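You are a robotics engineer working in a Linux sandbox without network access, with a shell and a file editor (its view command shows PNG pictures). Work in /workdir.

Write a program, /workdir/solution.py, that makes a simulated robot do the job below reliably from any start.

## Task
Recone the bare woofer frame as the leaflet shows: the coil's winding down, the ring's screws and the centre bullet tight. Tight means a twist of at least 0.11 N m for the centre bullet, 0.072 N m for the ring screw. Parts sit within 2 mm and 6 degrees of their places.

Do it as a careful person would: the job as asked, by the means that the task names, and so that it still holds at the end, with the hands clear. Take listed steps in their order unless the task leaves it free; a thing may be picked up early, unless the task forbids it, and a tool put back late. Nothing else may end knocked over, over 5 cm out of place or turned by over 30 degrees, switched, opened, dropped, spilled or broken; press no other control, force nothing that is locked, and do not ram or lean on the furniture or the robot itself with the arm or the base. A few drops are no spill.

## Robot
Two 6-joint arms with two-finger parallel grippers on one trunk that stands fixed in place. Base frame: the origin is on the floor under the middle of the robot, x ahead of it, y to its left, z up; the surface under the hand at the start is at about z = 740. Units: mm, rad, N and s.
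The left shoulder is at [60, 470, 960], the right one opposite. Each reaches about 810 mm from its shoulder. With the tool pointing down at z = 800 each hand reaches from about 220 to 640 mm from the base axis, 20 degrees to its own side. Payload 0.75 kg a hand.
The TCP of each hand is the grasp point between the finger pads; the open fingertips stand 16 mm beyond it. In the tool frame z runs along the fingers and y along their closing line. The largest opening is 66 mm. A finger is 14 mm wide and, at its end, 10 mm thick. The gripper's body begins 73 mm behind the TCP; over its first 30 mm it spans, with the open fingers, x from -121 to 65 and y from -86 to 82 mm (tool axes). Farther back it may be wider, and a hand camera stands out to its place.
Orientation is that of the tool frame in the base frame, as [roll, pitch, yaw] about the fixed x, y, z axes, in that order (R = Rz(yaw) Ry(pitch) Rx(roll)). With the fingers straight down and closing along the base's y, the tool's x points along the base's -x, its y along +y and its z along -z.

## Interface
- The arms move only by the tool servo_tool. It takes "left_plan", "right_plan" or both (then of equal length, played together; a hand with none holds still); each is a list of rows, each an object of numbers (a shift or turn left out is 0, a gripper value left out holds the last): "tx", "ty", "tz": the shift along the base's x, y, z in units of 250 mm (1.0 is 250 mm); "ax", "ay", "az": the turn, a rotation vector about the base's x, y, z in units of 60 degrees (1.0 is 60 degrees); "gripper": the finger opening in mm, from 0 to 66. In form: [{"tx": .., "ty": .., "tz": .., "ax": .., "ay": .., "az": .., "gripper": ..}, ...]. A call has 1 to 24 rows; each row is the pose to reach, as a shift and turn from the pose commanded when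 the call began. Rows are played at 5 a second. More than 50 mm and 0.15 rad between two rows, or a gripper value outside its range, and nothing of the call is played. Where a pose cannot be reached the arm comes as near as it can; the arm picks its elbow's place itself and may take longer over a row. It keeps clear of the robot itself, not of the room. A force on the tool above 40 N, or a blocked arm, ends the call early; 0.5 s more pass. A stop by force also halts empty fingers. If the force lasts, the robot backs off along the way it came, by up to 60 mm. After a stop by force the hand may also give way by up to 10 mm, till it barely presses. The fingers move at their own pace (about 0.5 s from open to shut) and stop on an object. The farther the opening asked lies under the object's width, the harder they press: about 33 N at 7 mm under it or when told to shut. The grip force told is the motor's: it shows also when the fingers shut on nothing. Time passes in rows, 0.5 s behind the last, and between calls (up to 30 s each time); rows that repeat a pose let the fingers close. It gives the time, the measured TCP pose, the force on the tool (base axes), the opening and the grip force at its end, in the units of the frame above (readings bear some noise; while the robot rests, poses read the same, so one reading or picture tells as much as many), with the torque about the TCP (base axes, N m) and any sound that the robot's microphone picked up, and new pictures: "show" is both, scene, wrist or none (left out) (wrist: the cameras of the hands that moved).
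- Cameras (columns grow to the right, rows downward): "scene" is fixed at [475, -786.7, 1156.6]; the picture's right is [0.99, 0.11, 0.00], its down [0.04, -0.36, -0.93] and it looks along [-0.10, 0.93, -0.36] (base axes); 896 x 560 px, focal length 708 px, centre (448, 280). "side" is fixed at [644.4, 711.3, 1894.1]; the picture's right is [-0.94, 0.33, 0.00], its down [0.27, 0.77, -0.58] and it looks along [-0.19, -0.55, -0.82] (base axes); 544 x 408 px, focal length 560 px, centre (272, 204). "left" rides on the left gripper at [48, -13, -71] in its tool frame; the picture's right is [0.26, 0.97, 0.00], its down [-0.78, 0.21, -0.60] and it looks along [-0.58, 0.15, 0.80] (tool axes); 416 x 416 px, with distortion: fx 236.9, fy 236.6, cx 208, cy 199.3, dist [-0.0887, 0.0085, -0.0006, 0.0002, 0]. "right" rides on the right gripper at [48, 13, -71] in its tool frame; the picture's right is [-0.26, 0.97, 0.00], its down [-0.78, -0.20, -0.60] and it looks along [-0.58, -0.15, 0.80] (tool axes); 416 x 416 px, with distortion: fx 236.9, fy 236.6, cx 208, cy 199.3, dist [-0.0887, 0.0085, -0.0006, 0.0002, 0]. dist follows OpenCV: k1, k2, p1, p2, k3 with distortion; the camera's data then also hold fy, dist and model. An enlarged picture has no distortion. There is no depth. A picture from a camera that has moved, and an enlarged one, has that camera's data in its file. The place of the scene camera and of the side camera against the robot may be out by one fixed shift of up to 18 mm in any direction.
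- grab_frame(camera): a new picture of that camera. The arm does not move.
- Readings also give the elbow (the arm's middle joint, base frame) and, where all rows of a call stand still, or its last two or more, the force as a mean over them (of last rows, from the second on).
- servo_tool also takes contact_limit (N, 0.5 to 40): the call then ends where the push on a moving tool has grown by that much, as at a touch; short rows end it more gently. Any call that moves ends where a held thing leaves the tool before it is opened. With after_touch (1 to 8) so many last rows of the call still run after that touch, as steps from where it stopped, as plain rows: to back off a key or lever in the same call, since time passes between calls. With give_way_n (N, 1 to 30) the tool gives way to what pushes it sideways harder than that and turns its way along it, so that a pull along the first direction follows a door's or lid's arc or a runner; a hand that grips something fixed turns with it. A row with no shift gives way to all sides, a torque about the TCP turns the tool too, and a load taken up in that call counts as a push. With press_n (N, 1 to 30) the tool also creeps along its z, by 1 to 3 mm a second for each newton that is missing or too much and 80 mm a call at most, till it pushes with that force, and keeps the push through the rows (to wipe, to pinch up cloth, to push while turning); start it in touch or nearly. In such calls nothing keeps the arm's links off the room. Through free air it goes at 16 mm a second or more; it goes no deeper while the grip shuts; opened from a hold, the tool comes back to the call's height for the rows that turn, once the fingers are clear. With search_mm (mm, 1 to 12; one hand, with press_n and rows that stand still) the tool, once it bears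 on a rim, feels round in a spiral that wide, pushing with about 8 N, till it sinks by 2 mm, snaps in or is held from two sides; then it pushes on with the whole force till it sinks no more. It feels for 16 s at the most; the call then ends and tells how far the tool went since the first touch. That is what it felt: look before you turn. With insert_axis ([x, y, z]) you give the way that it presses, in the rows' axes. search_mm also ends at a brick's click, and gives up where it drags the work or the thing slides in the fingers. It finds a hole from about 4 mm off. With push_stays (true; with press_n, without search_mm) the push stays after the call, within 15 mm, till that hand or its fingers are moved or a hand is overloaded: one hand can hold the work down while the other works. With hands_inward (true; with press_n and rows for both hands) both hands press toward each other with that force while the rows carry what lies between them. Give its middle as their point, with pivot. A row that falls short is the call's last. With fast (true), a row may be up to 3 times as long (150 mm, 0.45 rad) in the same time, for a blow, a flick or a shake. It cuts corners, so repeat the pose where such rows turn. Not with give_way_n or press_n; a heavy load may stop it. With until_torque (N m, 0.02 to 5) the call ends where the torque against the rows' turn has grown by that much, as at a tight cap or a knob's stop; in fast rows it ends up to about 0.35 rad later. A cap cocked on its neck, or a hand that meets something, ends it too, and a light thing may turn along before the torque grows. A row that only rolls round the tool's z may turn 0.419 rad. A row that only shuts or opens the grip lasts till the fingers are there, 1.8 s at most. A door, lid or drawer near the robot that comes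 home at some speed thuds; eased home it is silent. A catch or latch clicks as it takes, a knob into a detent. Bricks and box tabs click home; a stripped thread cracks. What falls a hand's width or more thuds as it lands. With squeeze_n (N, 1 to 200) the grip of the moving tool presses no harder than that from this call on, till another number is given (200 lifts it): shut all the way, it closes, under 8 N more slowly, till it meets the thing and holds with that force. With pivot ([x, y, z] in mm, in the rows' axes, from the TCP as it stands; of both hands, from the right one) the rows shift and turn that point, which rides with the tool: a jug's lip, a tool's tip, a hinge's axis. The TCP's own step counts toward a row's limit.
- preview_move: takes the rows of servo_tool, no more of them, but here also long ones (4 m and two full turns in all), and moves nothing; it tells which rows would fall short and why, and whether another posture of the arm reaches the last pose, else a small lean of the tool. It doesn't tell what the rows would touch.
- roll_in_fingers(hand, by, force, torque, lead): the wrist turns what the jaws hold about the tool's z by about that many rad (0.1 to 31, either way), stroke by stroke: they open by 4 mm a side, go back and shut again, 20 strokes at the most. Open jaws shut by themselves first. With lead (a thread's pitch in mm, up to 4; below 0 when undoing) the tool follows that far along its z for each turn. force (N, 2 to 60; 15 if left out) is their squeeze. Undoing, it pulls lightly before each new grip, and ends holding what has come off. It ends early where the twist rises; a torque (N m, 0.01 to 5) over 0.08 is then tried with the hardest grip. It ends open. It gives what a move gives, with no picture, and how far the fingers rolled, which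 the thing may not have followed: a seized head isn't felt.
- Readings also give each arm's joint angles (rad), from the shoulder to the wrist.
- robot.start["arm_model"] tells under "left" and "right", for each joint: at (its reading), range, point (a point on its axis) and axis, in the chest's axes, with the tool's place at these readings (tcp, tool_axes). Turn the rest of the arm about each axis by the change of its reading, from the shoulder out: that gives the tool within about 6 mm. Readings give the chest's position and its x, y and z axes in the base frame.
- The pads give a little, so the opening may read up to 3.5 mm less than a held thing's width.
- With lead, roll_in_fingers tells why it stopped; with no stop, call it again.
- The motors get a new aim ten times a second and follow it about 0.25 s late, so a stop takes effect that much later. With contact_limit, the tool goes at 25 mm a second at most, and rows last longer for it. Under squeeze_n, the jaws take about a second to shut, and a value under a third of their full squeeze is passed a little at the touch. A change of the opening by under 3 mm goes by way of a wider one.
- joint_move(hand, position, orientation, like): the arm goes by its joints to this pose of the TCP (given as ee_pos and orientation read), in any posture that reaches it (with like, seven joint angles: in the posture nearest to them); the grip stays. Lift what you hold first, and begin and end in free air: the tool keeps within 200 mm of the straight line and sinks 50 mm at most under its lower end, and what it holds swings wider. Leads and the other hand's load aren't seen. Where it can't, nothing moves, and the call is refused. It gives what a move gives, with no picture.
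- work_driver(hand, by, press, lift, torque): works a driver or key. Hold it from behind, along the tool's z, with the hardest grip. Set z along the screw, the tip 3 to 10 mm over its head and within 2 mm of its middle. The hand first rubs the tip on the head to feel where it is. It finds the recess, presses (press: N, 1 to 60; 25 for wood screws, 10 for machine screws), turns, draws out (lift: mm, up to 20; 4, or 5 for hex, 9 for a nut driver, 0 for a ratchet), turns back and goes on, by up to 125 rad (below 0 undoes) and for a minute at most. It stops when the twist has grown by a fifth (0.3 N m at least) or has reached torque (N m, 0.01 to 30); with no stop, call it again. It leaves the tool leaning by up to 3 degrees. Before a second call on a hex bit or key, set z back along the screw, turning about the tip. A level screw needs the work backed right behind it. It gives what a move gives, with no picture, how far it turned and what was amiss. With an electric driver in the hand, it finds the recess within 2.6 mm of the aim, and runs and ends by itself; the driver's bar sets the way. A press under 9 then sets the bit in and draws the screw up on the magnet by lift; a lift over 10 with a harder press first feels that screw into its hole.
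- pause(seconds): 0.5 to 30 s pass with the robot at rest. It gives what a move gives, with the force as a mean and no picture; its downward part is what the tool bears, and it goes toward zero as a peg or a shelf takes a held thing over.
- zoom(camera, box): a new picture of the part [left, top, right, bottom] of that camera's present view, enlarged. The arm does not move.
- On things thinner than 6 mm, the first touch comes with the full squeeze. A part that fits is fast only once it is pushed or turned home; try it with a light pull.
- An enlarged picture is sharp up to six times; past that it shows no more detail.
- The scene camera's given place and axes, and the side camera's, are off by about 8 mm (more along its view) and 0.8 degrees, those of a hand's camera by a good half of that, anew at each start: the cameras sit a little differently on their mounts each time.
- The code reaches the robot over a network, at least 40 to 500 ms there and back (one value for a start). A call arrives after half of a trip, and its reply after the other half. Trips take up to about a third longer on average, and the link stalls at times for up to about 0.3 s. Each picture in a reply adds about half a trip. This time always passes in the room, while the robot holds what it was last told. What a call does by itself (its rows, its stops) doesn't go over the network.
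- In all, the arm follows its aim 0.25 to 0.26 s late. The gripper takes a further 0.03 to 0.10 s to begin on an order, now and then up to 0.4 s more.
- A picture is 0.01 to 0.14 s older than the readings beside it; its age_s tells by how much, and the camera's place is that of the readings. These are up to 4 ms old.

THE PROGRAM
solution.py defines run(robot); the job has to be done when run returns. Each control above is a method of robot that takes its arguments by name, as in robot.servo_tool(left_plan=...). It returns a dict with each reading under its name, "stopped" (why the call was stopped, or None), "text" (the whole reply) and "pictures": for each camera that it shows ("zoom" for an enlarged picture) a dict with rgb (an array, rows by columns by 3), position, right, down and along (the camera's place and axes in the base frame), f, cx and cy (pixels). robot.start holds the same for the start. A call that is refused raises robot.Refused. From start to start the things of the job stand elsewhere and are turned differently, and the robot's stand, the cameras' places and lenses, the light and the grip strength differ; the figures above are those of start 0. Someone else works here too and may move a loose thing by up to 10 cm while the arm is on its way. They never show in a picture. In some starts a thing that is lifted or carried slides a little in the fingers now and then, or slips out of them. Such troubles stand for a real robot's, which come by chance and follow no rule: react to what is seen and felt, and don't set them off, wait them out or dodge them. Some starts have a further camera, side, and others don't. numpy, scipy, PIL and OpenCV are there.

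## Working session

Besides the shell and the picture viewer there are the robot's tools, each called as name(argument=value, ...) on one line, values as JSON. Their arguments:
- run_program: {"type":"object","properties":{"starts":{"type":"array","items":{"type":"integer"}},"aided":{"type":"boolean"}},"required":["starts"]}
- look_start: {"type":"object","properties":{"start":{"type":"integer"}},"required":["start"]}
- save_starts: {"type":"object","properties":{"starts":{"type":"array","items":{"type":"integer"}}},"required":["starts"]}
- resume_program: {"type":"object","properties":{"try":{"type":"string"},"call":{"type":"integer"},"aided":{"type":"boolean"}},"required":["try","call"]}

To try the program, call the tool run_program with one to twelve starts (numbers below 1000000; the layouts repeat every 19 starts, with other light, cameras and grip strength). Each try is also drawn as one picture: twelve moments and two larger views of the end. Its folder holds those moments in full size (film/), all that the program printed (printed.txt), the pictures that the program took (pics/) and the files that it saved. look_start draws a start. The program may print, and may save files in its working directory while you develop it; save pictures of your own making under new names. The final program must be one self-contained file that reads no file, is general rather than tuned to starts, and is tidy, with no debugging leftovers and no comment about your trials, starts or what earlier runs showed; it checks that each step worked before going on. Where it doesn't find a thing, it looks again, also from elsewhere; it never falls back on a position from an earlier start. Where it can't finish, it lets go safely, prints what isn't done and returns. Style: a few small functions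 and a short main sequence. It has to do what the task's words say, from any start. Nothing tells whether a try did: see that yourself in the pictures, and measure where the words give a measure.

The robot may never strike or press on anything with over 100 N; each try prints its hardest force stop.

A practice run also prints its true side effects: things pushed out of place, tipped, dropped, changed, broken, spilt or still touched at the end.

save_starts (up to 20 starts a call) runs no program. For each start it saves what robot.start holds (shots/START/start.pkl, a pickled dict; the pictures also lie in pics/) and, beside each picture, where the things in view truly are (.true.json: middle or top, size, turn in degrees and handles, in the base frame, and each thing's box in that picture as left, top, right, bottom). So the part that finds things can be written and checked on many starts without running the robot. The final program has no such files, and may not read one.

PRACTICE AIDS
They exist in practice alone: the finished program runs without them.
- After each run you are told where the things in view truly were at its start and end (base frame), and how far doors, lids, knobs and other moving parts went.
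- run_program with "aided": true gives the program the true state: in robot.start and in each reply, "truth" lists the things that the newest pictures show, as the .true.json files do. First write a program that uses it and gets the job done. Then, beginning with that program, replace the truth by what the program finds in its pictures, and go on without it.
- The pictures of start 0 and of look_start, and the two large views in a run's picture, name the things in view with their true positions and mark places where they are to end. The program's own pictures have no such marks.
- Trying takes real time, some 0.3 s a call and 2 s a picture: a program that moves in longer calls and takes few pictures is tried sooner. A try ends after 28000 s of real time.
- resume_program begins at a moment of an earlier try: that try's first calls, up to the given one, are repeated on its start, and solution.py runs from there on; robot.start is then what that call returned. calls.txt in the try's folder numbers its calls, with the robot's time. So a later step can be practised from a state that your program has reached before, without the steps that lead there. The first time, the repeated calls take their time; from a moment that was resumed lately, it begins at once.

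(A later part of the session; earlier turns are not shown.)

run_program(starts=[12,8,6,3,14,9,10,1,2,4,5,7], aided=true)

```text
start 12: the program ran to its end; ended at 848 s after 455 calls; force stops 0; side effects: wf tools power is still touched; picture: runs/029_start12/film.png
truly, at the start (base frame, mm): bare woofer frame middle [331.0, -43.0, 776.0], turned -84.0 degrees; voice coil middle [515.0, 28.0, 760.0], turned 142.0 degrees; spider ring middle [289.0, 179.0, 754.0], turned -83.0 degrees; paper cone middle [449.0, 235.0, 754.0], turned 170.0 degrees; clamp ring middle [316.0, -282.0, 744.0], turned -72.0 degrees; centre bullet middle [518.0, 81.0, 777.0], turned 123.0 degrees; ring screw middle [436.0, -61.0, 749.0], turned -100.0 degrees; ring screw middle [333.0, -282.0, 749.0], turned -59.0 degrees; ring screw middle [432.0, -295.0, 749.0], turned -141.0 degrees; ring screw middle [495.0, -33.0, 749.0], turned 142.0 degrees; electric cross screwdriver middle [499.0, -298.0, 899.0], turned -90.0 degrees; cross screwdriver middle [500.0, -384.0, 841.0], turned -90.0 degrees; way bar (green end pushed in: it drives in; red: o middle [494.0, -298.0, 848.0], slid to 5.0 (shut -5.0, open 5.0); electric cross screwdriver shaft middle [500.0, -298.0, 795.0], turned to -0.0 degrees (shut 0.0, open 360.0); scrap tray middle [370.0, -640.0, 754.0], turned -90.0 degrees; glue bottle middle [800.0, -430.0, 827.0], turned -90.0 degrees
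truly, at the end (base frame, mm): bare woofer frame middle [397.0, -105.0, 776.0], turned 154.0 degrees; voice coil middle [515.0, 28.0, 760.0], turned 142.0 degrees; spider ring middle [289.0, 179.0, 754.0], turned -83.0 degrees; paper cone middle [449.0, 235.0, 754.0], turned 170.0 degrees; clamp ring middle [397.0, -105.0, 809.0], turned -161.0 degrees; centre bullet middle [518.0, 81.0, 777.0], turned 123.0 degrees; ring screw middle [333.0, -127.0, 808.0], turned 156.0 degrees; ring screw middle [432.0, -295.0, 749.0], turned -141.0 degrees; ring screw middle [375.0, -41.0, 808.0], turned -68.0 degrees; electric cross screwdriver middle [336.0, -54.0, 921.0], turned -88.0 degrees; way bar (green end pushed in: it drives in; red: o middle [343.0, -45.0, 872.0], slid to 5.0 (shut -5.0, open 5.0); electric cross screwdriver shaft middle [361.0, -36.0, 822.0], turned to -2581.3 degrees (shut 0.0, open 360.0); cross screwdriver middle [500.0, -384.0, 841.0], turned -90.0 degrees; leaflet middle [702.0, 7.0, 873.0], turned -82.0 degrees
truly, parts that move: way bar (green end pushed in: it drives in; red: o slides from -5 (shut) to 5 (open) mm: 5 at the start, 5 to 5 on the way, 5 at the end; electric cross screwdriver shaft turns from 0 (shut) to 360 (open) degrees: -0 at the start, -2581.3 to -0 on the way, -2581.3 at the end

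start 8: the program ran to its end; ended at 852 s after 478 calls; force stops 0; side effects: wf tools power is still touched; picture: runs/029_start8/film.png
truly, at the start (base frame, mm): bare woofer frame middle [365.0, -76.0, 776.0], turned 85.0 degrees; voice coil middle [535.0, -64.0, 760.0], turned 160.0 degrees; spider ring middle [335.0, 130.0, 754.0], turned -90.0 degrees; paper cone middle [517.0, 114.0, 758.0], turned -146.0 degrees; clamp ring middle [385.0, -320.0, 744.0], turned -90.0 degrees; centre bullet middle [573.0, -128.0, 777.0], turned 90.0 degrees; ring screw middle [297.0, 43.0, 749.0], turned 61.0 degrees; ring screw middle [426.0, -426.0, 749.0], turned -48.0 degrees; ring screw middle [477.0, -270.0, 749.0], turned 46.0 degrees; ring screw middle [359.0, -207.0, 749.0], turned -61.0 degrees; electric cross screwdriver middle [549.0, -347.0, 899.0], turned -90.0 degrees; way bar (green end pushed in: it drives in; red: o middle [544.0, -347.0, 848.0], slid to 5.0 (shut -5.0, open 5.0); cross screwdriver middle [550.0, -434.0, 841.0], turned -90.0 degrees; electric cross screwdriver shaft middle [550.0, -347.0, 795.0], turned to -0.0 degrees (shut 0.0, open 360.0)
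truly, at the end (base frame, mm): bare woofer frame middle [370.0, -75.0, 776.0], turned 92.0 degrees; voice coil middle [535.0, -64.0, 760.0], turned 160.0 degrees; spider ring middle [335.0, 130.0, 754.0], turned -90.0 degrees; paper cone middle [517.0, 114.0, 758.0], turned -146.0 degrees; clamp ring middle [370.0, -75.0, 809.0], turned 2.0 degrees; centre bullet middle [573.0, -128.0, 777.0], turned 90.0 degrees; ring screw middle [297.0, 43.0, 749.0], turned 61.0 degrees; ring screw middle [328.0, -141.0, 743.0], turned -42.0 degrees; ring screw middle [477.0, -270.0, 749.0], turned 46.0 degrees; ring screw middle [420.0, -121.0, 808.0], turned -119.0 degrees; electric cross screwdriver middle [397.0, -154.0, 972.0], turned -89.0 degrees; way bar (green end pushed in: it drives in; red: o middle [401.0, -142.0, 923.0], slid to 5.0 (shut -5.0, open 5.0); electric cross screwdriver shaft middle [414.0, -130.0, 872.0], turned to -355.9 degrees (shut 0.0, open 360.0); cross screwdriver middle [550.0, -434.0, 841.0], turned -90.0 degrees; leaflet middle [739.0, 12.0, 873.0], turned -94.0 degrees
truly, parts that move: way bar (green end pushed in: it drives in; red: o slides from -5 (shut) to 5 (open) mm: 5 at the start, 5 to 5 on the way, 5 at the end; electric cross screwdriver shaft turns from 0 (shut) to 360 (open) degrees: -0 at the start, -355.9 to -0 on the way, -355.9 at the end

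start 6: the program ran to its end; ended at 950 s after 603 calls; force stops 0; side effects: none; picture: runs/029_start6/film.png
truly, at the start (base frame, mm): bare woofer frame middle [415.0, -112.0, 776.0], turned -92.0 degrees; voice coil middle [342.0, 29.0, 760.0], turned -29.0 degrees; spider ring middle [335.0, 130.0, 754.0], turned -90.0 degrees; paper cone middle [520.0, 119.0, 755.0], turned 146.0 degrees; clamp ring middle [371.0, -304.0, 744.0], turned -77.0 degrees; centre bullet middle [550.0, -53.0, 777.0], turned 63.0 degrees; ring screw middle [579.0, -105.0, 749.0], turned 92.0 degrees; ring screw middle [547.0, -91.0, 749.0], turned 139.0 degrees; ring screw middle [282.0, -98.0, 749.0], turned -39.0 degrees; ring screw middle [609.0, -137.0, 749.0], turned -2.0 degrees; electric cross screwdriver middle [549.0, -348.0, 899.0], turned -90.0 degrees; way bar (green end pushed in: it drives in; red: o middle [544.0, -348.0, 848.0], slid to 5.0 (shut -5.0, open 5.0); cross screwdriver middle [550.0, -434.0, 841.0], turned -90.0 degrees; electric cross screwdriver shaft middle [550.0, -348.0, 795.0], turned to -0.0 degrees (shut 0.0, open 360.0); leaflet middle [763.0, -44.0, 873.0], turned -85.0 degrees; scrap tray middle [420.0, -690.0, 754.0], turned -90.0 degrees
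truly, at the end (base frame, mm): bare woofer frame middle [418.0, -114.0, 776.0], turned -87.0 degrees; voice coil middle [342.0, 29.0, 760.0], turned -29.0 degrees; spider ring middle [335.0, 130.0, 754.0], turned -90.0 degrees; paper cone middle [520.0, 119.0, 755.0], turned 146.0 degrees; clamp ring middle [417.0, -114.0, 809.0], turned -42.0 degrees; centre bullet middle [550.0, -53.0, 777.0], turned 63.0 degrees; ring screw middle [579.0, -105.0, 749.0], turned 92.0 degrees; ring screw middle [547.0, -91.0, 749.0], turned 139.0 degrees; ring screw middle [286.0, -95.0, 743.0], turned -77.0 degrees; ring screw middle [468.0, -160.0, 808.0], turned -3.0 degrees; way bar (green end pushed in: it drives in; red: o middle [544.0, -348.0, 848.0], slid to 5.0 (shut -5.0, open 5.0); electric cross screwdriver middle [549.0, -348.0, 899.0], turned -90.0 degrees; electric cross screwdriver shaft middle [550.0, -348.0, 795.0], turned to -0.0 degrees (shut 0.0, open 360.0); cross screwdriver middle [550.0, -434.0, 841.0], turned -90.0 degrees
truly, parts that move: way bar (green end pushed in: it drives in; red: o slides from -5 (shut) to 5 (open) mm: 5 at the start, 5 to 5 on the way, 5 at the end; electric cross screwdriver shaft turns from 0 (shut) to 360 (open) degrees: -0 at the start, -0 to -0 on the way, -0 at the end
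Trying again: the screw does not go down to its seat.
Trying again: the screw is not where it was.
Trying again: the fingers missed the screw.

start 3: the program ran to its end; ended at 954 s after 502 calls; force stops 0; side effects: none; picture: runs/029_start3/film.png
truly, at the start (base frame, mm): bare woofer frame middle [395.0, -33.0, 776.0], turned 97.0 degrees; voice coil middle [346.0, 326.0, 760.0], turned 85.0 degrees; spider ring middle [330.0, 224.0, 754.0], turned -93.0 degrees; paper cone middle [502.0, 287.0, 754.0], turned 58.0 degrees; clamp ring middle [405.0, -257.0, 744.0], turned -79.0 degrees; centre bullet middle [555.0, 13.0, 777.0], turned -114.0 degrees; ring screw middle [563.0, 138.0, 749.0], turned 44.0 degrees; ring screw middle [329.0, 124.0, 749.0], turned -111.0 degrees; ring screw middle [434.0, -302.0, 748.0], turned 99.0 degrees; ring screw middle [502.0, 87.0, 749.0], turned 119.0 degrees; electric cross screwdriver middle [549.0, -248.0, 899.0], turned -90.0 degrees; way bar (green end pushed in: it drives in; red: o middle [544.0, -248.0, 848.0], slid to 5.0 (shut -5.0, open 5.0); cross screwdriver middle [550.0, -334.0, 841.0], turned -90.0 degrees; electric cross screwdriver shaft middle [550.0, -248.0, 795.0], turned to -0.0 degrees (shut 0.0, open 360.0)
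truly, at the end (base frame, mm): bare woofer frame middle [395.0, -33.0, 776.0], turned 97.0 degrees; voice coil middle [299.0, 376.0, 755.0], turned 43.0 degrees; spider ring middle [324.0, 224.0, 754.0], turned -96.0 degrees; paper cone middle [495.0, 291.0, 754.0], turned 58.0 degrees; clamp ring middle [405.0, -257.0, 744.0], turned -79.0 degrees; centre bullet middle [551.0, 22.0, 777.0], turned -113.0 degrees; ring screw middle [561.0, 139.0, 749.0], turned 44.0 degrees; ring screw middle [330.0, 125.0, 749.0], turned -111.0 degrees; ring screw middle [434.0, -302.0, 748.0], turned 99.0 degrees; ring screw middle [493.0, 97.0, 743.0], turned 80.0 degrees; cross screwdriver middle [550.0, -334.0, 841.0], turned -90.0 degrees; electric cross screwdriver middle [549.0, -248.0, 899.0], turned -90.0 degrees; way bar (green end pushed in: it drives in; red: o middle [544.0, -248.0, 848.0], slid to 5.0 (shut -5.0, open 5.0); scrap tray middle [420.0, -590.0, 754.0], turned -90.0 degrees; electric cross screwdriver shaft middle [550.0, -248.0, 795.0], turned to -0.0 degrees (shut 0.0, open 360.0)
truly, parts that move: way bar (green end pushed in: it drives in; red: o slides from -5 (shut) to 5 (open) mm: 5 at the start, 5 to 5 on the way, 5 at the end; electric cross screwdriver shaft turns from 0 (shut) to 360 (open) degrees: -0 at the start, -0 to -0 on the way, -0 at the end

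start 14: the program ran to its end; ended at 820 s after 427 calls; force stops 0; side effects: none; picture: runs/029_start14/film.png
truly, at the start (base frame, mm): bare woofer frame middle [366.0, -10.0, 776.0], turned -4.0 degrees; voice coil middle [325.0, 119.0, 760.0], turned -123.0 degrees; spider ring middle [327.0, 226.0, 754.0], turned -90.0 degrees; paper cone middle [498.0, 230.0, 758.0], turned -73.0 degrees; clamp ring middle [387.0, -211.0, 744.0], turned -76.0 degrees; centre bullet middle [520.0, 57.0, 777.0], turned -82.0 degrees; ring screw middle [349.0, -216.0, 749.0], turned 72.0 degrees; ring screw middle [470.0, 97.0, 749.0], turned -156.0 degrees; ring screw middle [407.0, 103.0, 749.0], turned 118.0 degrees; ring screw middle [312.0, -189.0, 748.0], turned -112.0 degrees; electric cross screwdriver middle [549.0, -248.0, 899.0], turned -90.0 degrees; way bar (green end pushed in: it drives in; red: o middle [544.0, -248.0, 848.0], slid to 5.0 (shut -5.0, open 5.0); electric cross screwdriver shaft middle [550.0, -248.0, 795.0], turned to -0.0 degrees (shut 0.0, open 360.0); cross screwdriver middle [550.0, -334.0, 841.0], turned -90.0 degrees
truly, at the end (base frame, mm): bare woofer frame middle [366.0, -10.0, 776.0], turned -4.0 degrees; voice coil middle [304.0, 136.0, 760.0], turned -122.0 degrees; spider ring middle [321.0, 227.0, 754.0], turned -90.0 degrees; paper cone middle [492.0, 233.0, 758.0], turned -73.0 degrees; clamp ring middle [387.0, -211.0, 744.0], turned -76.0 degrees; centre bullet middle [506.0, 71.0, 777.0], turned -89.0 degrees; ring screw middle [355.0, -214.0, 743.0], turned 146.0 degrees; ring screw middle [470.0, 97.0, 749.0], turned -156.0 degrees; ring screw middle [409.0, 102.0, 749.0], turned 118.0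 degrees; ring screw middle [312.0, -189.0, 748.0], turned -112.0 degrees; cross screwdriver middle [550.0, -334.0, 841.0], turned -90.0 degrees; electric cross screwdriver middle [549.0, -248.0, 899.0], turned -90.0 degrees; way bar (green end pushed in: it drives in; red: o middle [544.0, -248.0, 848.0], slid to 5.0 (shut -5.0, open 5.0); electric cross screwdriver shaft middle [550.0, -248.0, 795.0], turned to -0.0 degrees (shut 0.0, open 360.0)
truly, parts that move: way bar (green end pushed in: it drives in; red: o slides from -5 (shut) to 5 (open) mm: 5 at the start, 5 to 5 on the way, 5 at the end; electric cross screwdriver shaft turns from 0 (shut) to 360 (open) degrees: -0 at the start, -0 to -0 on the way, -0 at the end

start 9: the program ran to its end; ended at 854 s after 477 calls; force stops 0; side effects: none; picture: runs/029_start9/film.png
truly, at the start (base frame, mm): bare woofer frame middle [368.0, -18.0, 776.0], turned -90.0 degrees; voice coil middle [324.0, 117.0, 760.0], turned 84.0 degrees; spider ring middle [335.0, 230.0, 754.0], turned -91.0 degrees; paper cone middle [475.0, 180.0, 762.0], turned -90.0 degrees; clamp ring middle [394.0, -254.0, 744.0], turned -91.0 degrees; centre bullet middle [528.0, 41.0, 777.0], turned -85.0 degrees; ring screw middle [376.0, -120.0, 749.0], turned 37.0 degrees; ring screw middle [596.0, 230.0, 749.0], turned -158.0 degrees; ring screw middle [491.0, 75.0, 749.0], turned 162.0 degrees; ring screw middle [332.0, -132.0, 749.0], turned -76.0 degrees; electric cross screwdriver middle [549.0, -248.0, 899.0], turned -90.0 degrees; way bar (green end pushed in: it drives in; red: o middle [544.0, -248.0, 848.0], slid to 5.0 (shut -5.0, open 5.0); cross screwdriver middle [550.0, -334.0, 841.0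], turned -90.0 degrees; electric cross screwdriver shaft middle [550.0, -248.0, 795.0], turned to -0.0 degrees (shut 0.0, open 360.0)
truly, at the end (base frame, mm): bare woofer frame middle [368.0, -18.0, 776.0], turned -90.0 degrees; voice coil middle [271.0, 144.0, 755.0], turned 63.0 degrees; spider ring middle [333.0, 230.0, 754.0], turned -94.0 degrees; paper cone middle [464.0, 187.0, 767.0], turned -92.0 degrees; clamp ring middle [394.0, -254.0, 744.0], turned -91.0 degrees; centre bullet middle [533.0, 35.0, 752.0], turned -138.0 degrees; ring screw middle [596.0, 231.0, 749.0], turned -158.0 degrees; ring screw middle [491.0, 75.0, 749.0], turned 162.0 degrees; cross screwdriver middle [550.0, -334.0, 841.0], turned -90.0 degrees; electric cross screwdriver middle [549.0, -248.0, 899.0], turned -90.0 degrees; scrap tray middle [420.0, -590.0, 754.0], turned -90.0 degrees; way bar (green end pushed in: it drives in; red: o middle [544.0, -248.0, 848.0], slid to 5.0 (shut -5.0, open 5.0); electric cross screwdriver shaft middle [550.0, -248.0, 795.0], turned to -0.0 degrees (shut 0.0, open 360.0)
truly, parts that move: way bar (green end pushed in: it drives in; red: o slides from -5 (shut) to 5 (open) mm: 5 at the start, 5 to 5 on the way, 5 at the end; electric cross screwdriver shaft turns from 0 (shut) to 360 (open) degrees: -0 at the start, -0 to -0 on the way, -0 at the end

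start 10: the program ran to its end; ended at 1278 s after 856 calls; force stops 0; side effects: none; picture: runs/029_start10/film.png
truly, at the start (base frame, mm): bare woofer frame middle [377.0, 22.0, 776.0], turned -87.0 degrees; voice coil middle [316.0, 398.0, 760.0], turned 11.0 degrees; spider ring middle [335.0, 280.0, 754.0], turned -90.0 degrees; paper cone middle [464.0, 281.0, 758.0], turned -126.0 degrees; clamp ring middle [361.0, -159.0, 744.0], turned -95.0 degrees; centre bullet middle [517.0, 156.0, 777.0], turned 169.0 degrees; ring screw middle [455.0, 150.0, 749.0], turned 104.0 degrees; ring screw middle [472.0, -127.0, 749.0], turned 177.0 degrees; ring screw middle [421.0, -244.0, 749.0], turned -151.0 degrees; ring screw middle [479.0, -69.0, 749.0], turned -163.0 degrees; electric cross screwdriver middle [549.0, -198.0, 899.0], turned -90.0 degrees; way bar (green end pushed in: it drives in; red: o middle [544.0, -198.0, 848.0], slid to 5.0 (shut -5.0, open 5.0); cross screwdriver middle [550.0, -284.0, 841.0], turned -90.0 degrees; electric cross screwdriver shaft middle [550.0, -198.0, 795.0], turned to -0.0 degrees (shut 0.0, open 360.0)
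truly, at the end (base frame, mm): bare woofer frame middle [376.0, 24.0, 776.0], turned -98.0 degrees; voice coil middle [376.0, 24.0, 772.0], turned -30.0 degrees; spider ring middle [335.0, 280.0, 754.0], turned -90.0 degrees; paper cone middle [464.0, 281.0, 758.0], turned -126.0 degrees; clamp ring middle [327.0, -105.0, 744.0], turned -98.0 degrees; centre bullet middle [376.0, 24.0, 803.0], turned -62.0 degrees; ring screw middle [455.0, 150.0, 749.0], turned 104.0 degrees; ring screw middle [472.0, -127.0, 749.0], turned 177.0 degrees; ring screw middle [421.0, -244.0, 749.0], turned -151.0 degrees; ring screw middle [479.0, -69.0, 749.0], turned -163.0 degrees; way bar (green end pushed in: it drives in; red: o middle [544.0, -198.0, 848.0], slid to 5.0 (shut -5.0, open 5.0); electric cross screwdriver shaft middle [550.0, -198.0, 795.0], turned to -0.0 degrees (shut 0.0, open 360.0); electric cross screwdriver middle [549.0, -198.0, 899.0], turned -90.0 degrees; cross screwdriver middle [550.0, -284.0, 841.0], turned -90.0 degrees; scrap tray middle [420.0, -540.0, 754.0], turned -90.0 degrees
truly, parts that move: way bar (green end pushed in: it drives in; red: o slides from -5 (shut) to 5 (open) mm: 5 at the start, 5 to 5 on the way, 5 at the end; electric cross screwdriver shaft turns from 0 (shut) to 360 (open) degrees: -0 at the start, -0 to -0 on the way, -0 at the end
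Trying again: the ring does not go down to its seat.
Trying again: the ring slipped out of the fingers.
Trying again: the ring does not go down to its seat.

start 1: the program ran to its end; ended at 991 s after 535 calls; force stops 0; side effects: none; picture: runs/029_start1/film.png
truly, at the start (base frame, mm): bare woofer frame middle [359.0, 81.0, 776.0], turned -102.0 degrees; voice coil middle [403.0, 203.0, 760.0], turned -100.0 degrees; spider ring middle [338.0, 323.0, 754.0], turned -87.0 degrees; paper cone middle [495.0, 355.0, 754.0], turned -139.0 degrees; clamp ring middle [392.0, -195.0, 744.0], turned 4.0 degrees; centre bullet middle [504.0, -91.0, 777.0], turned -97.0 degrees; ring screw middle [574.0, 85.0, 749.0], turned -17.0 degrees; ring screw middle [382.0, -83.0, 749.0], turned 5.0 degrees; ring screw middle [560.0, 216.0, 749.0], turned -150.0 degrees; ring screw middle [494.0, 101.0, 749.0], turned 118.0 degrees; electric cross screwdriver middle [549.0, -148.0, 899.0], turned -90.0 degrees; way bar (green end pushed in: it drives in; red: o middle [544.0, -148.0, 848.0], slid to 5.0 (shut -5.0, open 5.0); cross screwdriver middle [550.0, -234.0, 841.0], turned -90.0 degrees; electric cross screwdriver shaft middle [550.0, -148.0, 795.0], turned to -0.0 degrees (shut 0.0, open 360.0); leaflet middle [746.0, 225.0, 873.0], turned -84.0 degrees
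truly, at the end (base frame, mm): bare woofer frame middle [368.0, 65.0, 776.0], turned -100.0 degrees; voice coil middle [403.0, 203.0, 760.0], turned -100.0 degrees; spider ring middle [338.0, 323.0, 754.0], turned -87.0 degrees; paper cone middle [495.0, 355.0, 754.0], turned -139.0 degrees; clamp ring middle [368.0, 64.0, 809.0], turned 125.0 degrees; centre bullet middle [504.0, -91.0, 777.0], turned -97.0 degrees; ring screw middle [574.0, 85.0, 749.0], turned -17.0 degrees; ring screw middle [312.0, 26.0, 809.0], turned 172.0 degrees; ring screw middle [407.0, 9.0, 808.0], turned 132.0 degrees; ring screw middle [424.0, 103.0, 813.0], turned 147.0 degrees; electric cross screwdriver middle [549.0, -148.0, 899.0], turned -90.0 degrees; electric cross screwdriver shaft middle [550.0, -148.0, 795.0], turned to -0.0 degrees (shut 0.0, open 360.0); leaflet middle [746.0, 225.0, 873.0], turned -84.0 degrees; cross screwdriver middle [550.0, -234.0, 841.0], turned -90.0 degrees; scrap tray middle [420.0, -490.0, 754.0], turned -90.0 degrees; mini-speaker body middle [380.0, -680.0, 767.0], turned -90.0 degrees
truly, parts that move: way bar (green end pushed in: it drives in; red: o slides from -5 (shut) to 5 (open) mm: 5 at the start, 5 to 5 on the way, 5 at the end; electric cross screwdriver shaft turns from 0 (shut) to 360 (open) degrees: -0 at the start, -0 to -0 on the way, -0 at the end

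start 2: the program ran to its end; ended at 1029 s after 666 calls; force stops 0; side effects: none; picture: runs/029_start2/film.png
truly, at the start (base frame, mm): bare woofer frame middle [371.0, 114.0, 776.0], turned -177.0 degrees; voice coil middle [504.0, 117.0, 760.0], turned -15.0 degrees; spider ring middle [329.0, 324.0, 754.0], turned -94.0 degrees; paper cone middle [470.0, 334.0, 758.0], turned 40.0 degrees; clamp ring middle [387.0, -117.0, 744.0], turned -52.0 degrees; centre bullet middle [519.0, 179.0, 777.0], turned 157.0 degrees; ring screw middle [295.0, -64.0, 749.0], turned 105.0 degrees; ring screw middle [471.0, 210.0, 749.0], turned -37.0 degrees; ring screw middle [491.0, 49.0, 749.0], turned 20.0 degrees; ring screw middle [481.0, -68.0, 749.0], turned -44.0 degrees; electric cross screwdriver middle [549.0, -147.0, 899.0], turned -90.0 degrees; way bar (green end pushed in: it drives in; red: o middle [544.0, -147.0, 848.0], slid to 5.0 (shut -5.0, open 5.0); cross screwdriver middle [550.0, -234.0, 841.0], turned -90.0 degrees; electric cross screwdriver shaft middle [550.0, -147.0, 795.0], turned to -0.0 degrees (shut 0.0, open 360.0)
truly, at the end (base frame, mm): bare woofer frame middle [387.0, 110.0, 776.0], turned 174.0 degrees; voice coil middle [504.0, 117.0, 760.0], turned -15.0 degrees; spider ring middle [329.0, 324.0, 754.0], turned -94.0 degrees; paper cone middle [470.0, 334.0, 758.0], turned 40.0 degrees; clamp ring middle [388.0, 110.0, 809.0], turned -51.0 degrees; centre bullet middle [519.0, 179.0, 777.0], turned 157.0 degrees; ring screw middle [440.0, 153.0, 808.0], turned -161.0 degrees; ring screw middle [430.0, 57.0, 808.0], turned -2.0 degrees; ring screw middle [491.0, 49.0, 749.0], turned 20.0 degrees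; ring screw middle [338.0, 57.0, 816.0], turned 99.0 degrees; electric cross screwdriver middle [549.0, -147.0, 899.0], turned -90.0 degrees; way bar (green end pushed in: it drives in; red: o middle [544.0, -147.0, 848.0], slid to 5.0 (shut -5.0, open 5.0); electric cross screwdriver shaft middle [550.0, -147.0, 795.0], turned to -0.0 degrees (shut 0.0, open 360.0); cross screwdriver middle [550.0, -234.0, 841.0], turned -90.0 degrees; leaflet middle [779.0, 98.0, 873.0], turned -102.0 degrees
truly, parts that move: way bar (green end pushed in: it drives in; red: o slides from -5 (shut) to 5 (open) mm: 5 at the start, 5 to 5 on the way, 5 at the end; electric cross screwdriver shaft turns from 0 (shut) to 360 (open) degrees: -0 at the start, -0 to -0 on the way, -0 at the end

start 4: the program ran to its end; ended at 920 s after 480 calls; force stops 0; side effects: none; picture: runs/029_start4/film.png
truly, at the start (base frame, mm): bare woofer frame middle [412.0, 29.0, 776.0], turned -86.0 degrees; voice coil middle [373.0, 170.0, 760.0], turned -99.0 degrees; spider ring middle [388.0, 285.0, 754.0], turned -99.0 degrees; paper cone middle [569.0, 221.0, 759.0], turned -20.0 degrees; clamp ring middle [446.0, -176.0, 744.0], turned -85.0 degrees; centre bullet middle [591.0, 89.0, 777.0], turned 45.0 degrees; ring screw middle [424.0, 189.0, 749.0], turned -112.0 degrees; ring screw middle [518.0, 8.0, 749.0], turned 101.0 degrees; ring screw middle [475.0, -80.0, 749.0], turned 157.0 degrees; ring screw middle [362.0, -79.0, 749.0], turned 10.0 degrees; electric cross screwdriver middle [599.0, -198.0, 899.0], turned -90.0 degrees; way bar (green end pushed in: it drives in; red: o middle [594.0, -198.0, 848.0], slid to 5.0 (shut -5.0, open 5.0);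 electric cross screwdriver shaft middle [600.0, -198.0, 795.0], turned to -0.0 degrees (shut 0.0, open 360.0); cross screwdriver middle [600.0, -284.0, 841.0], turned -90.0 degrees
truly, at the end (base frame, mm): bare woofer frame middle [417.0, 28.0, 776.0], turned -82.0 degrees; voice coil middle [373.0, 170.0, 760.0], turned -99.0 degrees; spider ring middle [388.0, 285.0, 754.0], turned -99.0 degrees; paper cone middle [569.0, 221.0, 759.0], turned -20.0 degrees; clamp ring middle [417.0, 28.0, 809.0], turned 7.0 degrees; centre bullet middle [591.0, 89.0, 777.0], turned 45.0 degrees; ring screw middle [458.0, 82.0, 813.0], turned -90.0 degrees; ring screw middle [518.0, 8.0, 749.0], turned 101.0 degrees; ring screw middle [375.0, -26.0, 808.0], turned 29.0 degrees; ring screw middle [471.0, -14.0, 811.0], turned 3.0 degrees; electric cross screwdriver middle [599.0, -198.0, 899.0], turned -90.0 degrees; way bar (green end pushed in: it drives in; red: o middle [594.0, -198.0, 848.0], slid to 5.0 (shut -5.0, open 5.0); leaflet middle [776.0, 34.0, 873.0], turned -86.0 degrees; electric cross screwdriver shaft middle [600.0, -198.0, 795.0], turned to -0.0 degrees (shut 0.0, open 360.0); cross screwdriver middle [600.0, -284.0, 841.0], turned -90.0 degrees; scrap tray middle [470.0, -540.0, 754.0], turned -90.0 degrees
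truly, parts that move: way bar (green end pushed in: it drives in; red: o slides from -5 (shut) to 5 (open) mm: 5 at the start, 5 to 5 on the way, 5 at the end; electric cross screwdriver shaft turns from 0 (shut) to 360 (open) degrees: -0 at the start, -0 to -0 on the way, -0 at the end

start 5: the program ran to its end; ended at 1321 s after 741 calls; force stops 0; side effects: none; picture: runs/029_start5/film.png
truly, at the start (base frame, mm): bare woofer frame middle [373.0, 53.0, 776.0], turned -94.0 degrees; voice coil middle [492.0, 117.0, 760.0], turned 159.0 degrees; spider ring middle [333.0, 283.0, 754.0], turned -95.0 degrees; paper cone middle [475.0, 230.0, 762.0], turned -90.0 degrees; clamp ring middle [377.0, -219.0, 744.0], turned -133.0 degrees; centre bullet middle [570.0, 113.0, 777.0], turned -121.0 degrees; ring screw middle [314.0, -57.0, 749.0], turned -1.0 degrees; ring screw middle [558.0, 57.0, 749.0], turned 14.0 degrees; ring screw middle [483.0, -17.0, 749.0], turned 89.0 degrees; ring screw middle [462.0, -52.0, 749.0], turned 172.0 degrees; electric cross screwdriver middle [549.0, -198.0, 899.0], turned -90.0 degrees; way bar (green end pushed in: it drives in; red: o middle [544.0, -198.0, 848.0], slid to 5.0 (shut -5.0, open 5.0); cross screwdriver middle [550.0, -284.0, 841.0], turned -90.0 degrees; electric cross screwdriver shaft middle [550.0, -198.0, 795.0], turned to -0.0 degrees (shut 0.0, open 360.0)
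truly, at the end (base frame, mm): bare woofer frame middle [391.0, 47.0, 776.0], turned -105.0 degrees; voice coil middle [492.0, 117.0, 760.0], turned 159.0 degrees; spider ring middle [333.0, 283.0, 754.0], turned -95.0 degrees; paper cone middle [475.0, 230.0, 762.0], turned -90.0 degrees; clamp ring middle [391.0, 46.0, 809.0], turned -15.0 degrees; centre bullet middle [570.0, 113.0, 777.0], turned -121.0 degrees; ring screw middle [450.0, 80.0, 808.0], turned -60.0 degrees; ring screw middle [334.0, 8.0, 816.0], turned 17.0 degrees; ring screw middle [483.0, -17.0, 749.0], turned 89.0 degrees; ring screw middle [424.0, -12.0, 808.0], turned -144.0 degrees; way bar (green end pushed in: it drives in; red: o middle [544.0, -198.0, 848.0], slid to 5.0 (shut -5.0, open 5.0); electric cross screwdriver middle [549.0, -198.0, 899.0], turned -90.0 degrees; electric cross screwdriver shaft middle [550.0, -198.0, 795.0], turned to -0.0 degrees (shut 0.0, open 360.0); cross screwdriver middle [550.0, -284.0, 841.0], turned -90.0 degrees; scrap tray middle [420.0, -540.0, 754.0], turned -90.0 degrees; leaflet middle [759.0, 161.0, 873.0], turned -73.0 degrees
truly, parts that move: way bar (green end pushed in: it drives in; red: o slides from -5 (shut) to 5 (open) mm: 5 at the start, 5 to 5 on the way, 5 at the end; electric cross screwdriver shaft turns from 0 (shut) to 360 (open) degrees: -0 at the start, -0 to -0 on the way, -0 at the end

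start 7: the program ran to its end; ended at 972 s after 626 calls; force stops 0; side effects: none; picture: runs/029_start7/film.png
truly, at the start (base frame, mm): bare woofer frame middle [351.0, -48.0, 776.0], turned 91.0 degrees; voice coil middle [491.0, 69.0, 760.0], turned -23.0 degrees; spider ring middle [335.0, 230.0, 754.0], turned -90.0 degrees; paper cone middle [475.0, 180.0, 762.0], turned -90.0 degrees; clamp ring middle [401.0, -321.0, 744.0], turned -98.0 degrees; centre bullet middle [480.0, -94.0, 777.0], turned 9.0 degrees; ring screw middle [294.0, 117.0, 749.0], turned -154.0 degrees; ring screw middle [358.0, -189.0, 749.0], turned -5.0 degrees; ring screw middle [381.0, 98.0, 749.0], turned -101.0 degrees; ring screw middle [567.0, 175.0, 749.0], turned -47.0 degrees; electric cross screwdriver middle [549.0, -248.0, 899.0], turned -90.0 degrees; way bar (green end pushed in: it drives in; red: o middle [544.0, -248.0, 848.0], slid to 5.0 (shut -5.0, open 5.0); electric cross screwdriver shaft middle [550.0, -248.0, 795.0], turned to -0.0 degrees (shut 0.0, open 360.0); cross screwdriver middle [550.0, -334.0, 841.0], turned -90.0 degrees
truly, at the end (base frame, mm): bare woofer frame middle [366.0, -39.0, 776.0], turned 104.0 degrees; voice coil middle [491.0, 69.0, 760.0], turned -23.0 degrees; spider ring middle [335.0, 230.0, 754.0], turned -90.0 degrees; paper cone middle [475.0, 180.0, 762.0], turned -90.0 degrees; clamp ring middle [367.0, -39.0, 809.0], turned -31.0 degrees; centre bullet middle [480.0, -94.0, 777.0], turned 9.0 degrees; ring screw middle [425.0, -74.0, 810.0], turned -70.0 degrees; ring screw middle [401.0, 19.0, 808.0], turned 157.0 degrees; ring screw middle [306.0, 3.0, 815.0], turned 6.0 degrees; ring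 screw middle [567.0, 175.0, 749.0], turned -47.0 degrees; electric cross screwdriver middle [549.0, -248.0, 899.0], turned -90.0 degrees; way bar (green end pushed in: it drives in; red: o middle [544.0, -248.0, 848.0], slid to 5.0 (shut -5.0, open 5.0); electric cross screwdriver shaft middle [550.0, -248.0, 795.0], turned to -0.0 degrees (shut 0.0, open 360.0); cross screwdriver middle [550.0, -334.0, 841.0], turned -90.0 degrees; scrap tray middle [420.0, -590.0, 754.0], turned -90.0 degrees
truly, parts that move: way bar (green end pushed in: it drives in; red: o slides from -5 (shut) to 5 (open) mm: 5 at the start, 5 to 5 on the way, 5 at the end; electric cross screwdriver shaft turns from 0 (shut) to 360 (open) degrees: -0 at the start, -0 to -0 on the way, -0 at the end
```

```bash
cd /workdir; grep -v '^      c\|^    !!' runs/029_start12/out.txt | sed -n '/> plan/,$p' | cut -c1-220 | head -150
```

```text
> plan 107 t 265.4 w 366 cpu 60
< plan right [ 320. -279.  744.] tilt 0 span 290 place 0
> pick 107 t 265.4 w 372 cpu 61 right
  fit pick ring [110] [1.38 0.53 0.  ] [ 0.   0.  -0.4] 0.67 at [ 321.4 -278.8  744. ] true [316.0, -282.0, 744.0] y-72 t0
  fit pick ring [112] [ 0.03 -0.08  0.  ] [0. 0. 0.] 0.92 at [ 321.5 -278.9  744. ] true [316.0, -282.0, 744.0] y-72 t0
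    grip 118 15.3 19.6
    grip 119 15.3 20.0
  fit gauge_grip ring [121] [ 0.7  -0.58 -0.  ] [-0.   0.  -0.9] 0.9 at [ 323.1 -280.2  775.5] true [318.0, -283.0, 776.0] y-73 t0
> insert 122 t 301.1 w 405 cpu 63 right
  fit watch_woofer/s frame [125] [ 0.02 -0.04  0.  ] [ 0.  0. -0.] 0.84 at [332.3 -39.3 776. ] true [331.0, -43.0, 776.0] y-84 t0
  fit watch_woofer frame [125, 126] [0.09 0.07 0.  ] [0. 0. 0.] 0.84 at [332.4 -39.3 776. ] true [331.0, -43.0, 776.0] y-84 t0
  fit gauge_grip ring [127, 128] [-0.37  0.44 -0.47] [ 0.1 -0.2  0.3] 0.87 at [332.5 -39.7 845.5] true [331.0, -43.0, 845.0] y-38 t0
  fit gauge_grip ring [130] [0.9 0.2 0. ] [ 0.   0.  -0.2] 0.75 at [333.9 -38.3 835.4] true [332.0, -42.0, 836.0] y-38 t1
> lower 138 t 320.7 w 434 cpu 64 right
< lower 0.28
> check_seated 145 t 330.9 w 445 cpu 64 right ring
  fit check_seated frame [145] [0.42 0.45 0.  ] [ 0.   0.  -0.1] 0.66 at [332.8 -38.8 779. ] true [331.0, -43.0, 776.0] y-84 t0
  fit check_seated ring [146, 147] [-0.3   0.15  0.24] [-0.2 -0.   0. ] 0.71 at [332.5 -38.7 809.2] true [331.0, -43.0, 809.0] y-39 t0
   ST seated ['[331.0, -43.0, 809.0] y-39 t0', '[331.0, -43.0, 776.0] y-84 t0']
> plan 149 t 330.9 w 450 cpu 64
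< plan right [ 338. -280.  749.] tilt 0 span 344 place 0
> pick 149 t 330.9 w 456 cpu 69 right
  fit pick screw [151] [0.28 0.74 0.  ] [0. 0. 0.] 0.96 at [ 338.3 -278.8  749. ] true [333.0, -282.0, 749.0] y-59 t0
  fit pick screw [153] [-0.01 -0.17  0.  ] [0. 0. 0.] 0.86 at [ 338.3 -278.9  749. ] true [333.0, -282.0, 749.0] y-59 t0
    grip 160 8.1 24.8
    grip 161 8.1 25.3
  fit gauge_grip screw [163] [ 1.65 -0.12  0.  ] [-0.8  1.3  0. ] 0.65 at [ 341.4 -277.2  780.2] true [335.0, -281.0, 781.0] y-59 t3
> insert 164 t 356.0 w 478 cpu 70 right
  fit watch_woofer/s frame [167] [ 0.04 -0.19  0.  ] [0. 0. 0.] 0.7 at [332.5 -39.2 779. ] true [331.0, -43.0, 776.0] y-84 t0
  fit watch_woofer frame [167, 168] [-0.14 -0.24  0.  ] [0.  0.  0.3] 0.67 at [332.6 -39.1 779. ] true [331.0, -43.0, 776.0] y-84 t0
  fit gauge_grip screw [169] [0.73 0.1  0.  ] [ 1.4 -1.6 -0. ] 0.7 at [387.6 -81.  852.3] true [385.0, -85.0, 852.0] y-37 t3
  fit gauge_grip screw [171] [ 1.04 -0.03  0.  ] [-0.3 -2.3 -0. ] 0.76 at [387.5 -78.7 840.2] true [385.0, -83.0, 840.0] y-36 t2
> lower 181 t 376.8 w 512 cpu 71 right
< lower 8.76
  fit watch_woofer/s frame [187] [ 0.04 -0.28  0.  ] [ 0.   0.  -0.2] 0.65 at [332.6 -39.4 779. ] true [331.0, -43.0, 776.0] y-84 t0
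  fit watch_woofer frame [187, 188] [-0.22  0.27  0.  ] [0.  0.  0.1] 0.68 at [332.4 -38.8 779. ] true [331.0, -43.0, 776.0] y-84 t0
  fit gauge_grip screw [189] [ 1.14  0.38 -0.01] [ 1.3 -1.6  0. ] 0.7 at [386.  -81.8 843.8] true [384.0, -86.0, 844.0] y-36 t3
  fit gauge_grip screw [191] [1.22 0.12 0.  ] [ 1.3 -1.5 -0. ] 0.76 at [389.2 -80.  839. ] true [387.0, -84.0, 839.0] y-37 t2
> lower 199 t 395.7 w 544 cpu 72 right
< lower -0.48
> check_seated 209 t 408.8 w 565 cpu 72 right screw
  fit check_seated frame [209] [ 1.07 -0.16  0.  ] [0.  0.  0.9] 0.67 at [333.5 -39.  779. ] true [331.0, -43.0, 776.0] y-83 t0
  fit check_seated screw [210, 211] [-0.89 -0.07 -0.37] [ 0.1  1.1 -0. ] 0.83 at [387.3 -79.7 812.6] true [385.0, -84.0, 813.0] y-36 t0
   ST seated ['[385.0, -84.0, 813.0] y-36 t0', '[331.0, -43.0, 776.0] y-83 t0']
> tighten 213 t 408.8 w 570 cpu 72 screw
> take_stance 213 t 408.8 w 570 cpu 72 screw
  fit watch_woofer/s frame [217] [-0.   -0.22  0.  ] [0. 0. 0.] 0.63 at [333.3 -39.4 779. ] true [331.0, -43.0, 776.0] y-83 t0
  fit watch_woofer frame [217, 218] [-0.21 -0.27  0.  ] [0.  0.  0.2] 0.65 at [333.3 -39.2 779. ] true [331.0, -43.0, 776.0] y-83 t0
      h 220 4 [1.16 0.81 4.88] -> [ 0.94 -0.05  1.4 ] 0.5 [ 0. -2. -1. -1. -3.]
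      h 225 4 [1.03 0.04 5.19] -> [0.94 0.56 1.61] 1.5 [  1. -13. -10.   1.   6.]
< take_stance right z 814.4 sweep 3.6 span 515 tilt 1
   ST start ['[385.0, -84.0, 813.0] y-36 t0', '[331.0, -43.0, 776.0] y-83 t0'] [47.0]
      h 230 4 [ 0.94  0.56 -1.4 ] -> [-0.53 -0.74  0.3 ] 0.8 [  1.  -2. -10.  -3.   6.]
    grip 234 8.1 33.1
    roll 235 3.6 3.59 {'until_torque': 0.03} tw 0.02  [387.37 -79.68 814.53] [-1.5 -1.5  0.1] 8.1
   ST turned 3.59 held False ['[385.0, -85.0, 812.0] y114 t0', '[332.0, -43.0, 776.0] y-83 t0'] [197.0]
    roll 237 -3.59 -3.565 {} tw -0.05  [387.9  -79.66 814.74] [6.  6.7 0.7] 14.8
      h 238 0 [ 0.04 -0.07  0.32] -> [ 0.04 -0.07  0.32] 1.4 [ 1. -5.  5. -1. -5.]
    grip 238 7.8 32.9
    roll 239 3.6 3.584 {'until_torque': 0.03} tw 0.03  [387.48 -79.77 814.23] [ 6.4  8.7 -0.2] 7.8
   ST turned 3.58 held False ['[386.0, -84.0, 812.0] y-91 t0', '[332.0, -43.0, 776.0] y-82 t0'] [351.0]
    roll 241 -3.6 -3.57 {} tw -0.05  [387.79 -79.02 814.67] [ 9.3 11.2 -0.4] 14.6
      h 242 0 [-0.06  0.41  0.25] -> [-0.06  0.41  0.25] 1.8 [  0. -12.   7.  -2.  -6.]
    grip 242 7.9 33.5
    roll 243 3.6 3.59 {'until_torque': 0.03} tw 0.04  [387.9 -80.4 814.3] [-0.8 -1.2 -0.1] 7.9
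   ST turned 3.59 held False ['[386.0, -85.0, 811.0] y63 t0', '[332.0, -43.0, 776.0] y-82 t0'] [145.0]
    roll 245 -3.6 -3.582 {} tw -0.01  [387.27 -79.76 814.44] [ 1.9  1.1 -1.6] 14.8
      h 246 0 [-0.74 -0.14  0.02] -> [-0.74 -0.14  0.02] 1.4 [ 2. -8. -1. -0. -1.]
    grip 246 7.7 33.2
    roll 247 3.6 3.59 {'until_torque': 0.03} tw 0.08  [387.9  -80.48 814.01] [-1.7 -3.8 -0.7] 7.7
   ST turned 3.59 held False ['[386.0, -85.0, 811.0] y-141 t0', '[332.0, -43.0, 776.0] y-82 t0'] [301.0]
    roll 249 -3.6 -3.585 {} tw -0.00  [387.7  -79.3  814.18] [-1.  -0.4 -1.5] 15.0
      h 250 0 [-0.15  0.48 -0.24] -> [-0.15  0.48 -0.24] 1.4 [-1. -5. -2. -0.  0.]
    grip 250 7.8 33.0
    roll 251 3.6 3.592 {'until_torque': 0.03} tw 0.10  [387.91 -80.58 813.71] [ 0.3  0.  -0.7] 7.9
   ST turned 3.59 held False ['[386.0, -85.0, 810.0] y16 t0', '[332.0, -44.0, 776.0] y-82 t0'] [98.0]
    roll 253 -3.6 -3.582 {} tw 0.01  [387.59 -80.27 814.02] [ 3.8  4.4 -0.9] 14.8
      h 254 0 [-0.4  -0.4  -0.39] -> [-0.4  -0.4  -0.39] 1.2 [ 0. -8.  1.  0. -4.]
    grip 254 7.8 33.1
    roll 255 3.6 3.585 {'until_torque': 0.03} tw 0.04  [387.39 -80.5  813.8 ] [-2.9 -2.5  0.9] 7.8
   ST turned 3.58 held False ['[386.0, -85.0, 810.0] y171 t0', '[332.0, -44.0, 776.0] y-83 t0'] [254.0]
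    roll 257 -3.6 -3.567 {} tw 0.02  [387.36 -79.97 813.82] [-2.7 -3.5 -3.6] 15.0
      h 258 1 [-0.4   0.14 -0.59] -> [-0.47  0.34 -0.35] 1.2 [-1.  1. -0.  1.  4.]
    grip 259 7.6 33.0
    roll 260 3.6 3.589 {'until_torque': 0.03} tw 0.00  [387.78 -81.62 813.57] [2.9 3.1 0.9] 7.6
   ST turned 3.59 held False ['[385.0, -86.0, 809.0] y-35 t0', '[332.0, -44.0, 776.0] y-83 t0'] [48.0]
    roll 262 -3.58 -3.558 {} tw 0.05  [387.46 -80.75 813.62] [0.9 1.8 0.4] 14.8
      h 263 2 [-0.29 -0.35 -0.79] -> [-0.59 -0.05 -0.37] 0.9 [-0. -7.  2.  2. -3.]
    grip 265 7.7 33.7
    roll 266 3.6 3.594 {'until_torque': 0.03} tw 0.06  [387.96 -80.54 813.94] [ 0.2  0.2 -0.7] 7.7
   ST turned 3.59 held False ['[386.0, -85.0, 809.0] y119 t0', '[332.0, -44.0, 776.0] y-82 t0'] [201.0]
    roll 268 -3.6 -3.576 {} tw 0.05  [387.95 -80.13 814.25] [-1.9 -1.5 -2. ] 14.7
      h 269 0 [ 0.26  0.25 -0.16] -> [ 0.26  0.25 -0.16] 1.5 [-1. -5. -3.  1.  2.]
    grip 269 7.0 32.7
    roll 270 3.6 3.587 {'until_torque': 0.03} tw 0.02  [387.65 -80.11 814.26] [-3.1 -3.3  0.6] 7.0
   ST turned 3.59 held False ['[386.0, -85.0, 808.0] y-85 t0', '[332.0, -44.0, 776.0] y-82 t0'] [357.0]
    roll 272 -3.6 -3.571 {} tw -0.05  [388.   -79.59 814.38] [ 6.1  6.  -0.2] 14.5
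      h 273 0 [ 0.09  0.41 -0.04] -> [ 0.09  0.41 -0.04] 1.7 [ 2. -7.  4. -2. -3.]
    grip 273 7.5 33.1
    roll 274 3.6 3.581 {'until_torque': 0.03} tw 0.10  [387.64 -80.83 814.04] [ 3.1  2.8 -0.1] 7.5
   ST turned 3.58 held False ['[386.0, -85.0, 808.0] y68 t0', '[332.0, -44.0, 776.0] y-82 t0'] [150.0]
    roll 276 -3.6 -3.579 {} tw -0.07  [387.98 -80.62 814.45] [ 2.8  4.4 -1.2] 14.6
      h 277 0 [ 0.02 -0.5   0.04] -> [ 0.02 -0.5   0.04] 1.5 [-1. -9.  0. -1. -3.]
    grip 277 7.7 32.9
    roll 278 3.6 3.585 {'until_torque': 0.03} tw 0.07  [388.79 -81.44 814.53] [9.2 9.4 0.8] 7.8
   ST turned 3.58 held False ['[386.0, -85.0, 808.0] y-65 t0', '[332.0, -44.0, 776.0] y-82 t0'] [17.0]
    roll 280 -3.6 -3.569 {} tw -0.01  [388.2  -79.98 814.48] [ 0.8  0.8 -1.8] 14.6
      h 281 0 [-0.2   0.58  0.07] -> [-0.2   0.58  0.07] 2.1 [ 0. -6. -1.  1.  2.]
    grip 281 7.6 32.6
    roll 282 3.6 3.589 {'until_torque': 0.03} tw -0.00  [387.14 -79.09 814.9 ] [-1.4 -0.8 -0.1] 7.4
   ST turned 3.59 held False ['[386.0, -85.0, 808.0] y-65 t0', '[332.0, -44.0, 776.0] y-82 t0'] [17.0]
    roll 284 -3.61 -3.587 {} tw -0.07  [388.09 -79.61 815.48] [-1.5 -2.2 -3. ] 14.5
      h 285 1 [0.07 0.1  1.07] -> [0.38 0.6  0.4 ] 1.4 [ 0. -3.  2. -3. -1.]
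    grip 286 7.4 33.2
    roll 287 3.6 1.205 {'until_torque': 0.03} tw -0.05 STOP [389.18 -80.02 814.42] [-6.8 -8.8 -0.6] 7.8
    roll 289 2.4 2.389 {} tw 0.08  [389.26 -80.33 814.51] [-2.3 -4.8 -0.8] 7.7
   ST turned 1.20 held True ['[387.0, -84.0, 808.0] y-70 t0', '[332.0, -44.0, 776.0] y-82 t0'] [12.0]
    roll 291 -3.57 -3.554 {} tw 0.03  [388.22 -79.62 814.62] [-2.8 -2.9 -0.8] 14.3
      h 292 0 [-0.45 -0.19  0.21] -> [-0.45 -0.19  0.21] 1.9 [-1. -1. -4.  1. -1.]
    grip 292 7.3 32.9
    roll 293 3.6 1.971 {'until_torque': 0.03} tw 0.03 STOP [388.34 -79.69 814.75] [-5.9 -7.8 -0.1] 7.2
    roll 295 1.63 1.626 {} tw 0.11  [390.35 -81.25 814.59] [5.5 5.8 0.4] 7.2
   ST turned 1.97 held True ['[387.0, -84.0, 808.0] y-70 t0', '[332.0, -44.0, 776.0] y-82 t0'] [12.0]
    roll 297 -3.59 -3.569 {} tw -0.04  [389.21 -80.33 814.61] [2.9 1.7 0. ] 14.4
      h 298 1 [ 0.59 -1.01  0.19] -> [ 0.57 -0.51  0.2 ] 1.5 [ 2. -8.  2. -2. -1.]
    grip 299 7.2 32.7
    roll 300 3.6 3.584 {'until_torque': 0.03} tw 0.02  [388.06 -78.86 815.18] [ 0.3 -0.5  0.5] 7.5
   ST turned 3.58 held False ['[387.0, -84.0, 808.0] y-71 t0', '[332.0, -44.0, 776.0] y-82 t0'] [11.0]
    roll 302 -3.58 -3.557 {} tw 0.07  [388.38 -78.96 815.38] [-1.9 -2.  -2.9] 14.4
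      h 303 3 [-0.34 -0.    0.96] -> [ 0.03  0.2  -0.16] 1.8 [ 0. -4. -3. -3.  6.]
    grip 306 7.2 33.4
    roll 307 3.6 1.373 {'until_torque': 0.03} tw 0.01 STOP [389.06 -80.73 814.6 ] [-4.  -4.8  0.1] 7.1
    roll 309 2.23 2.225 {} tw -0.04  [388.64 -78.9  815.06] [1.3 1.3 0.6] 7.2
   ST turned 1.37 held True ['[387.0, -84.0, 808.0] y-70 t0', '[332.0, -44.0, 776.0] y-82 t0'] [12.0]
    roll 311 -3.59 -3.566 {} tw -0.06  [388.74 -79.76 815.11] [ 4.4  4.1 -0.6] 14.6
      h 312 4 [-0.43 -0.32  0.69] -> [-0.26 -0.81 -1.38] 1.8 [ 1. -1. -3. -1.  3.]
    grip 316 7.2 33.2
    roll 317 3.6 0.941 {'until_torque': 0.03} tw -0.12 STOP [389.45 -80.59 813.62] [-6.4 -5.8  0. ] 7.2
    roll 319 2.4 2.389 {} tw 0.14  [388.64 -79.25 813.56] [4.8 5.8 0. ] 7.4
   ST turned 0.94 held True ['[387.0, -84.0, 808.0] y-79 t0', '[333.0, -44.0, 776.0] y-82 t0'] [3.0]
    roll 321 -3.33 -3.304 {} tw 0.01  [388.54 -79.25 813.56] [-2.1 -1.2 -1.4] 14.1
SCAN 0 0.04
      h 322 4 [-0.1  -0.   -0.86] -> [-0.87  0.7  -0.49] 2.1 [-2. -7. -5.  3. -1.]
    grip 326 7.5 32.5
    roll 327 2.4 1.42 {'until_torque': 0.04} tw -0.03 STOP [389.35 -80.15 814.36] [-4.8 -5.5 -0.4] 7.5
    roll 329 0.8 0.795 {} tw 0.18  [389.55 -80.17 814.35] [-0.3 -1.   0. ] 7.4
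   ST turned 1.42 held True ['[387.0, -85.0, 808.0] y-80 t0', '[332.0, -44.0, 776.0] y-82 t0'] [2.0]
    roll 331 -2.21 -2.175 {} tw -0.03  [388.83 -79.01 814.5 ] [-5.2 -6.3 -3.1] 14.1
SCAN 0 0.06
      h 332 0 [ 0.06 -0.01  0.08] -> [ 0.06 -0.01  0.08] 2.7 [ 0. -5. -8. -1.  4.]
```

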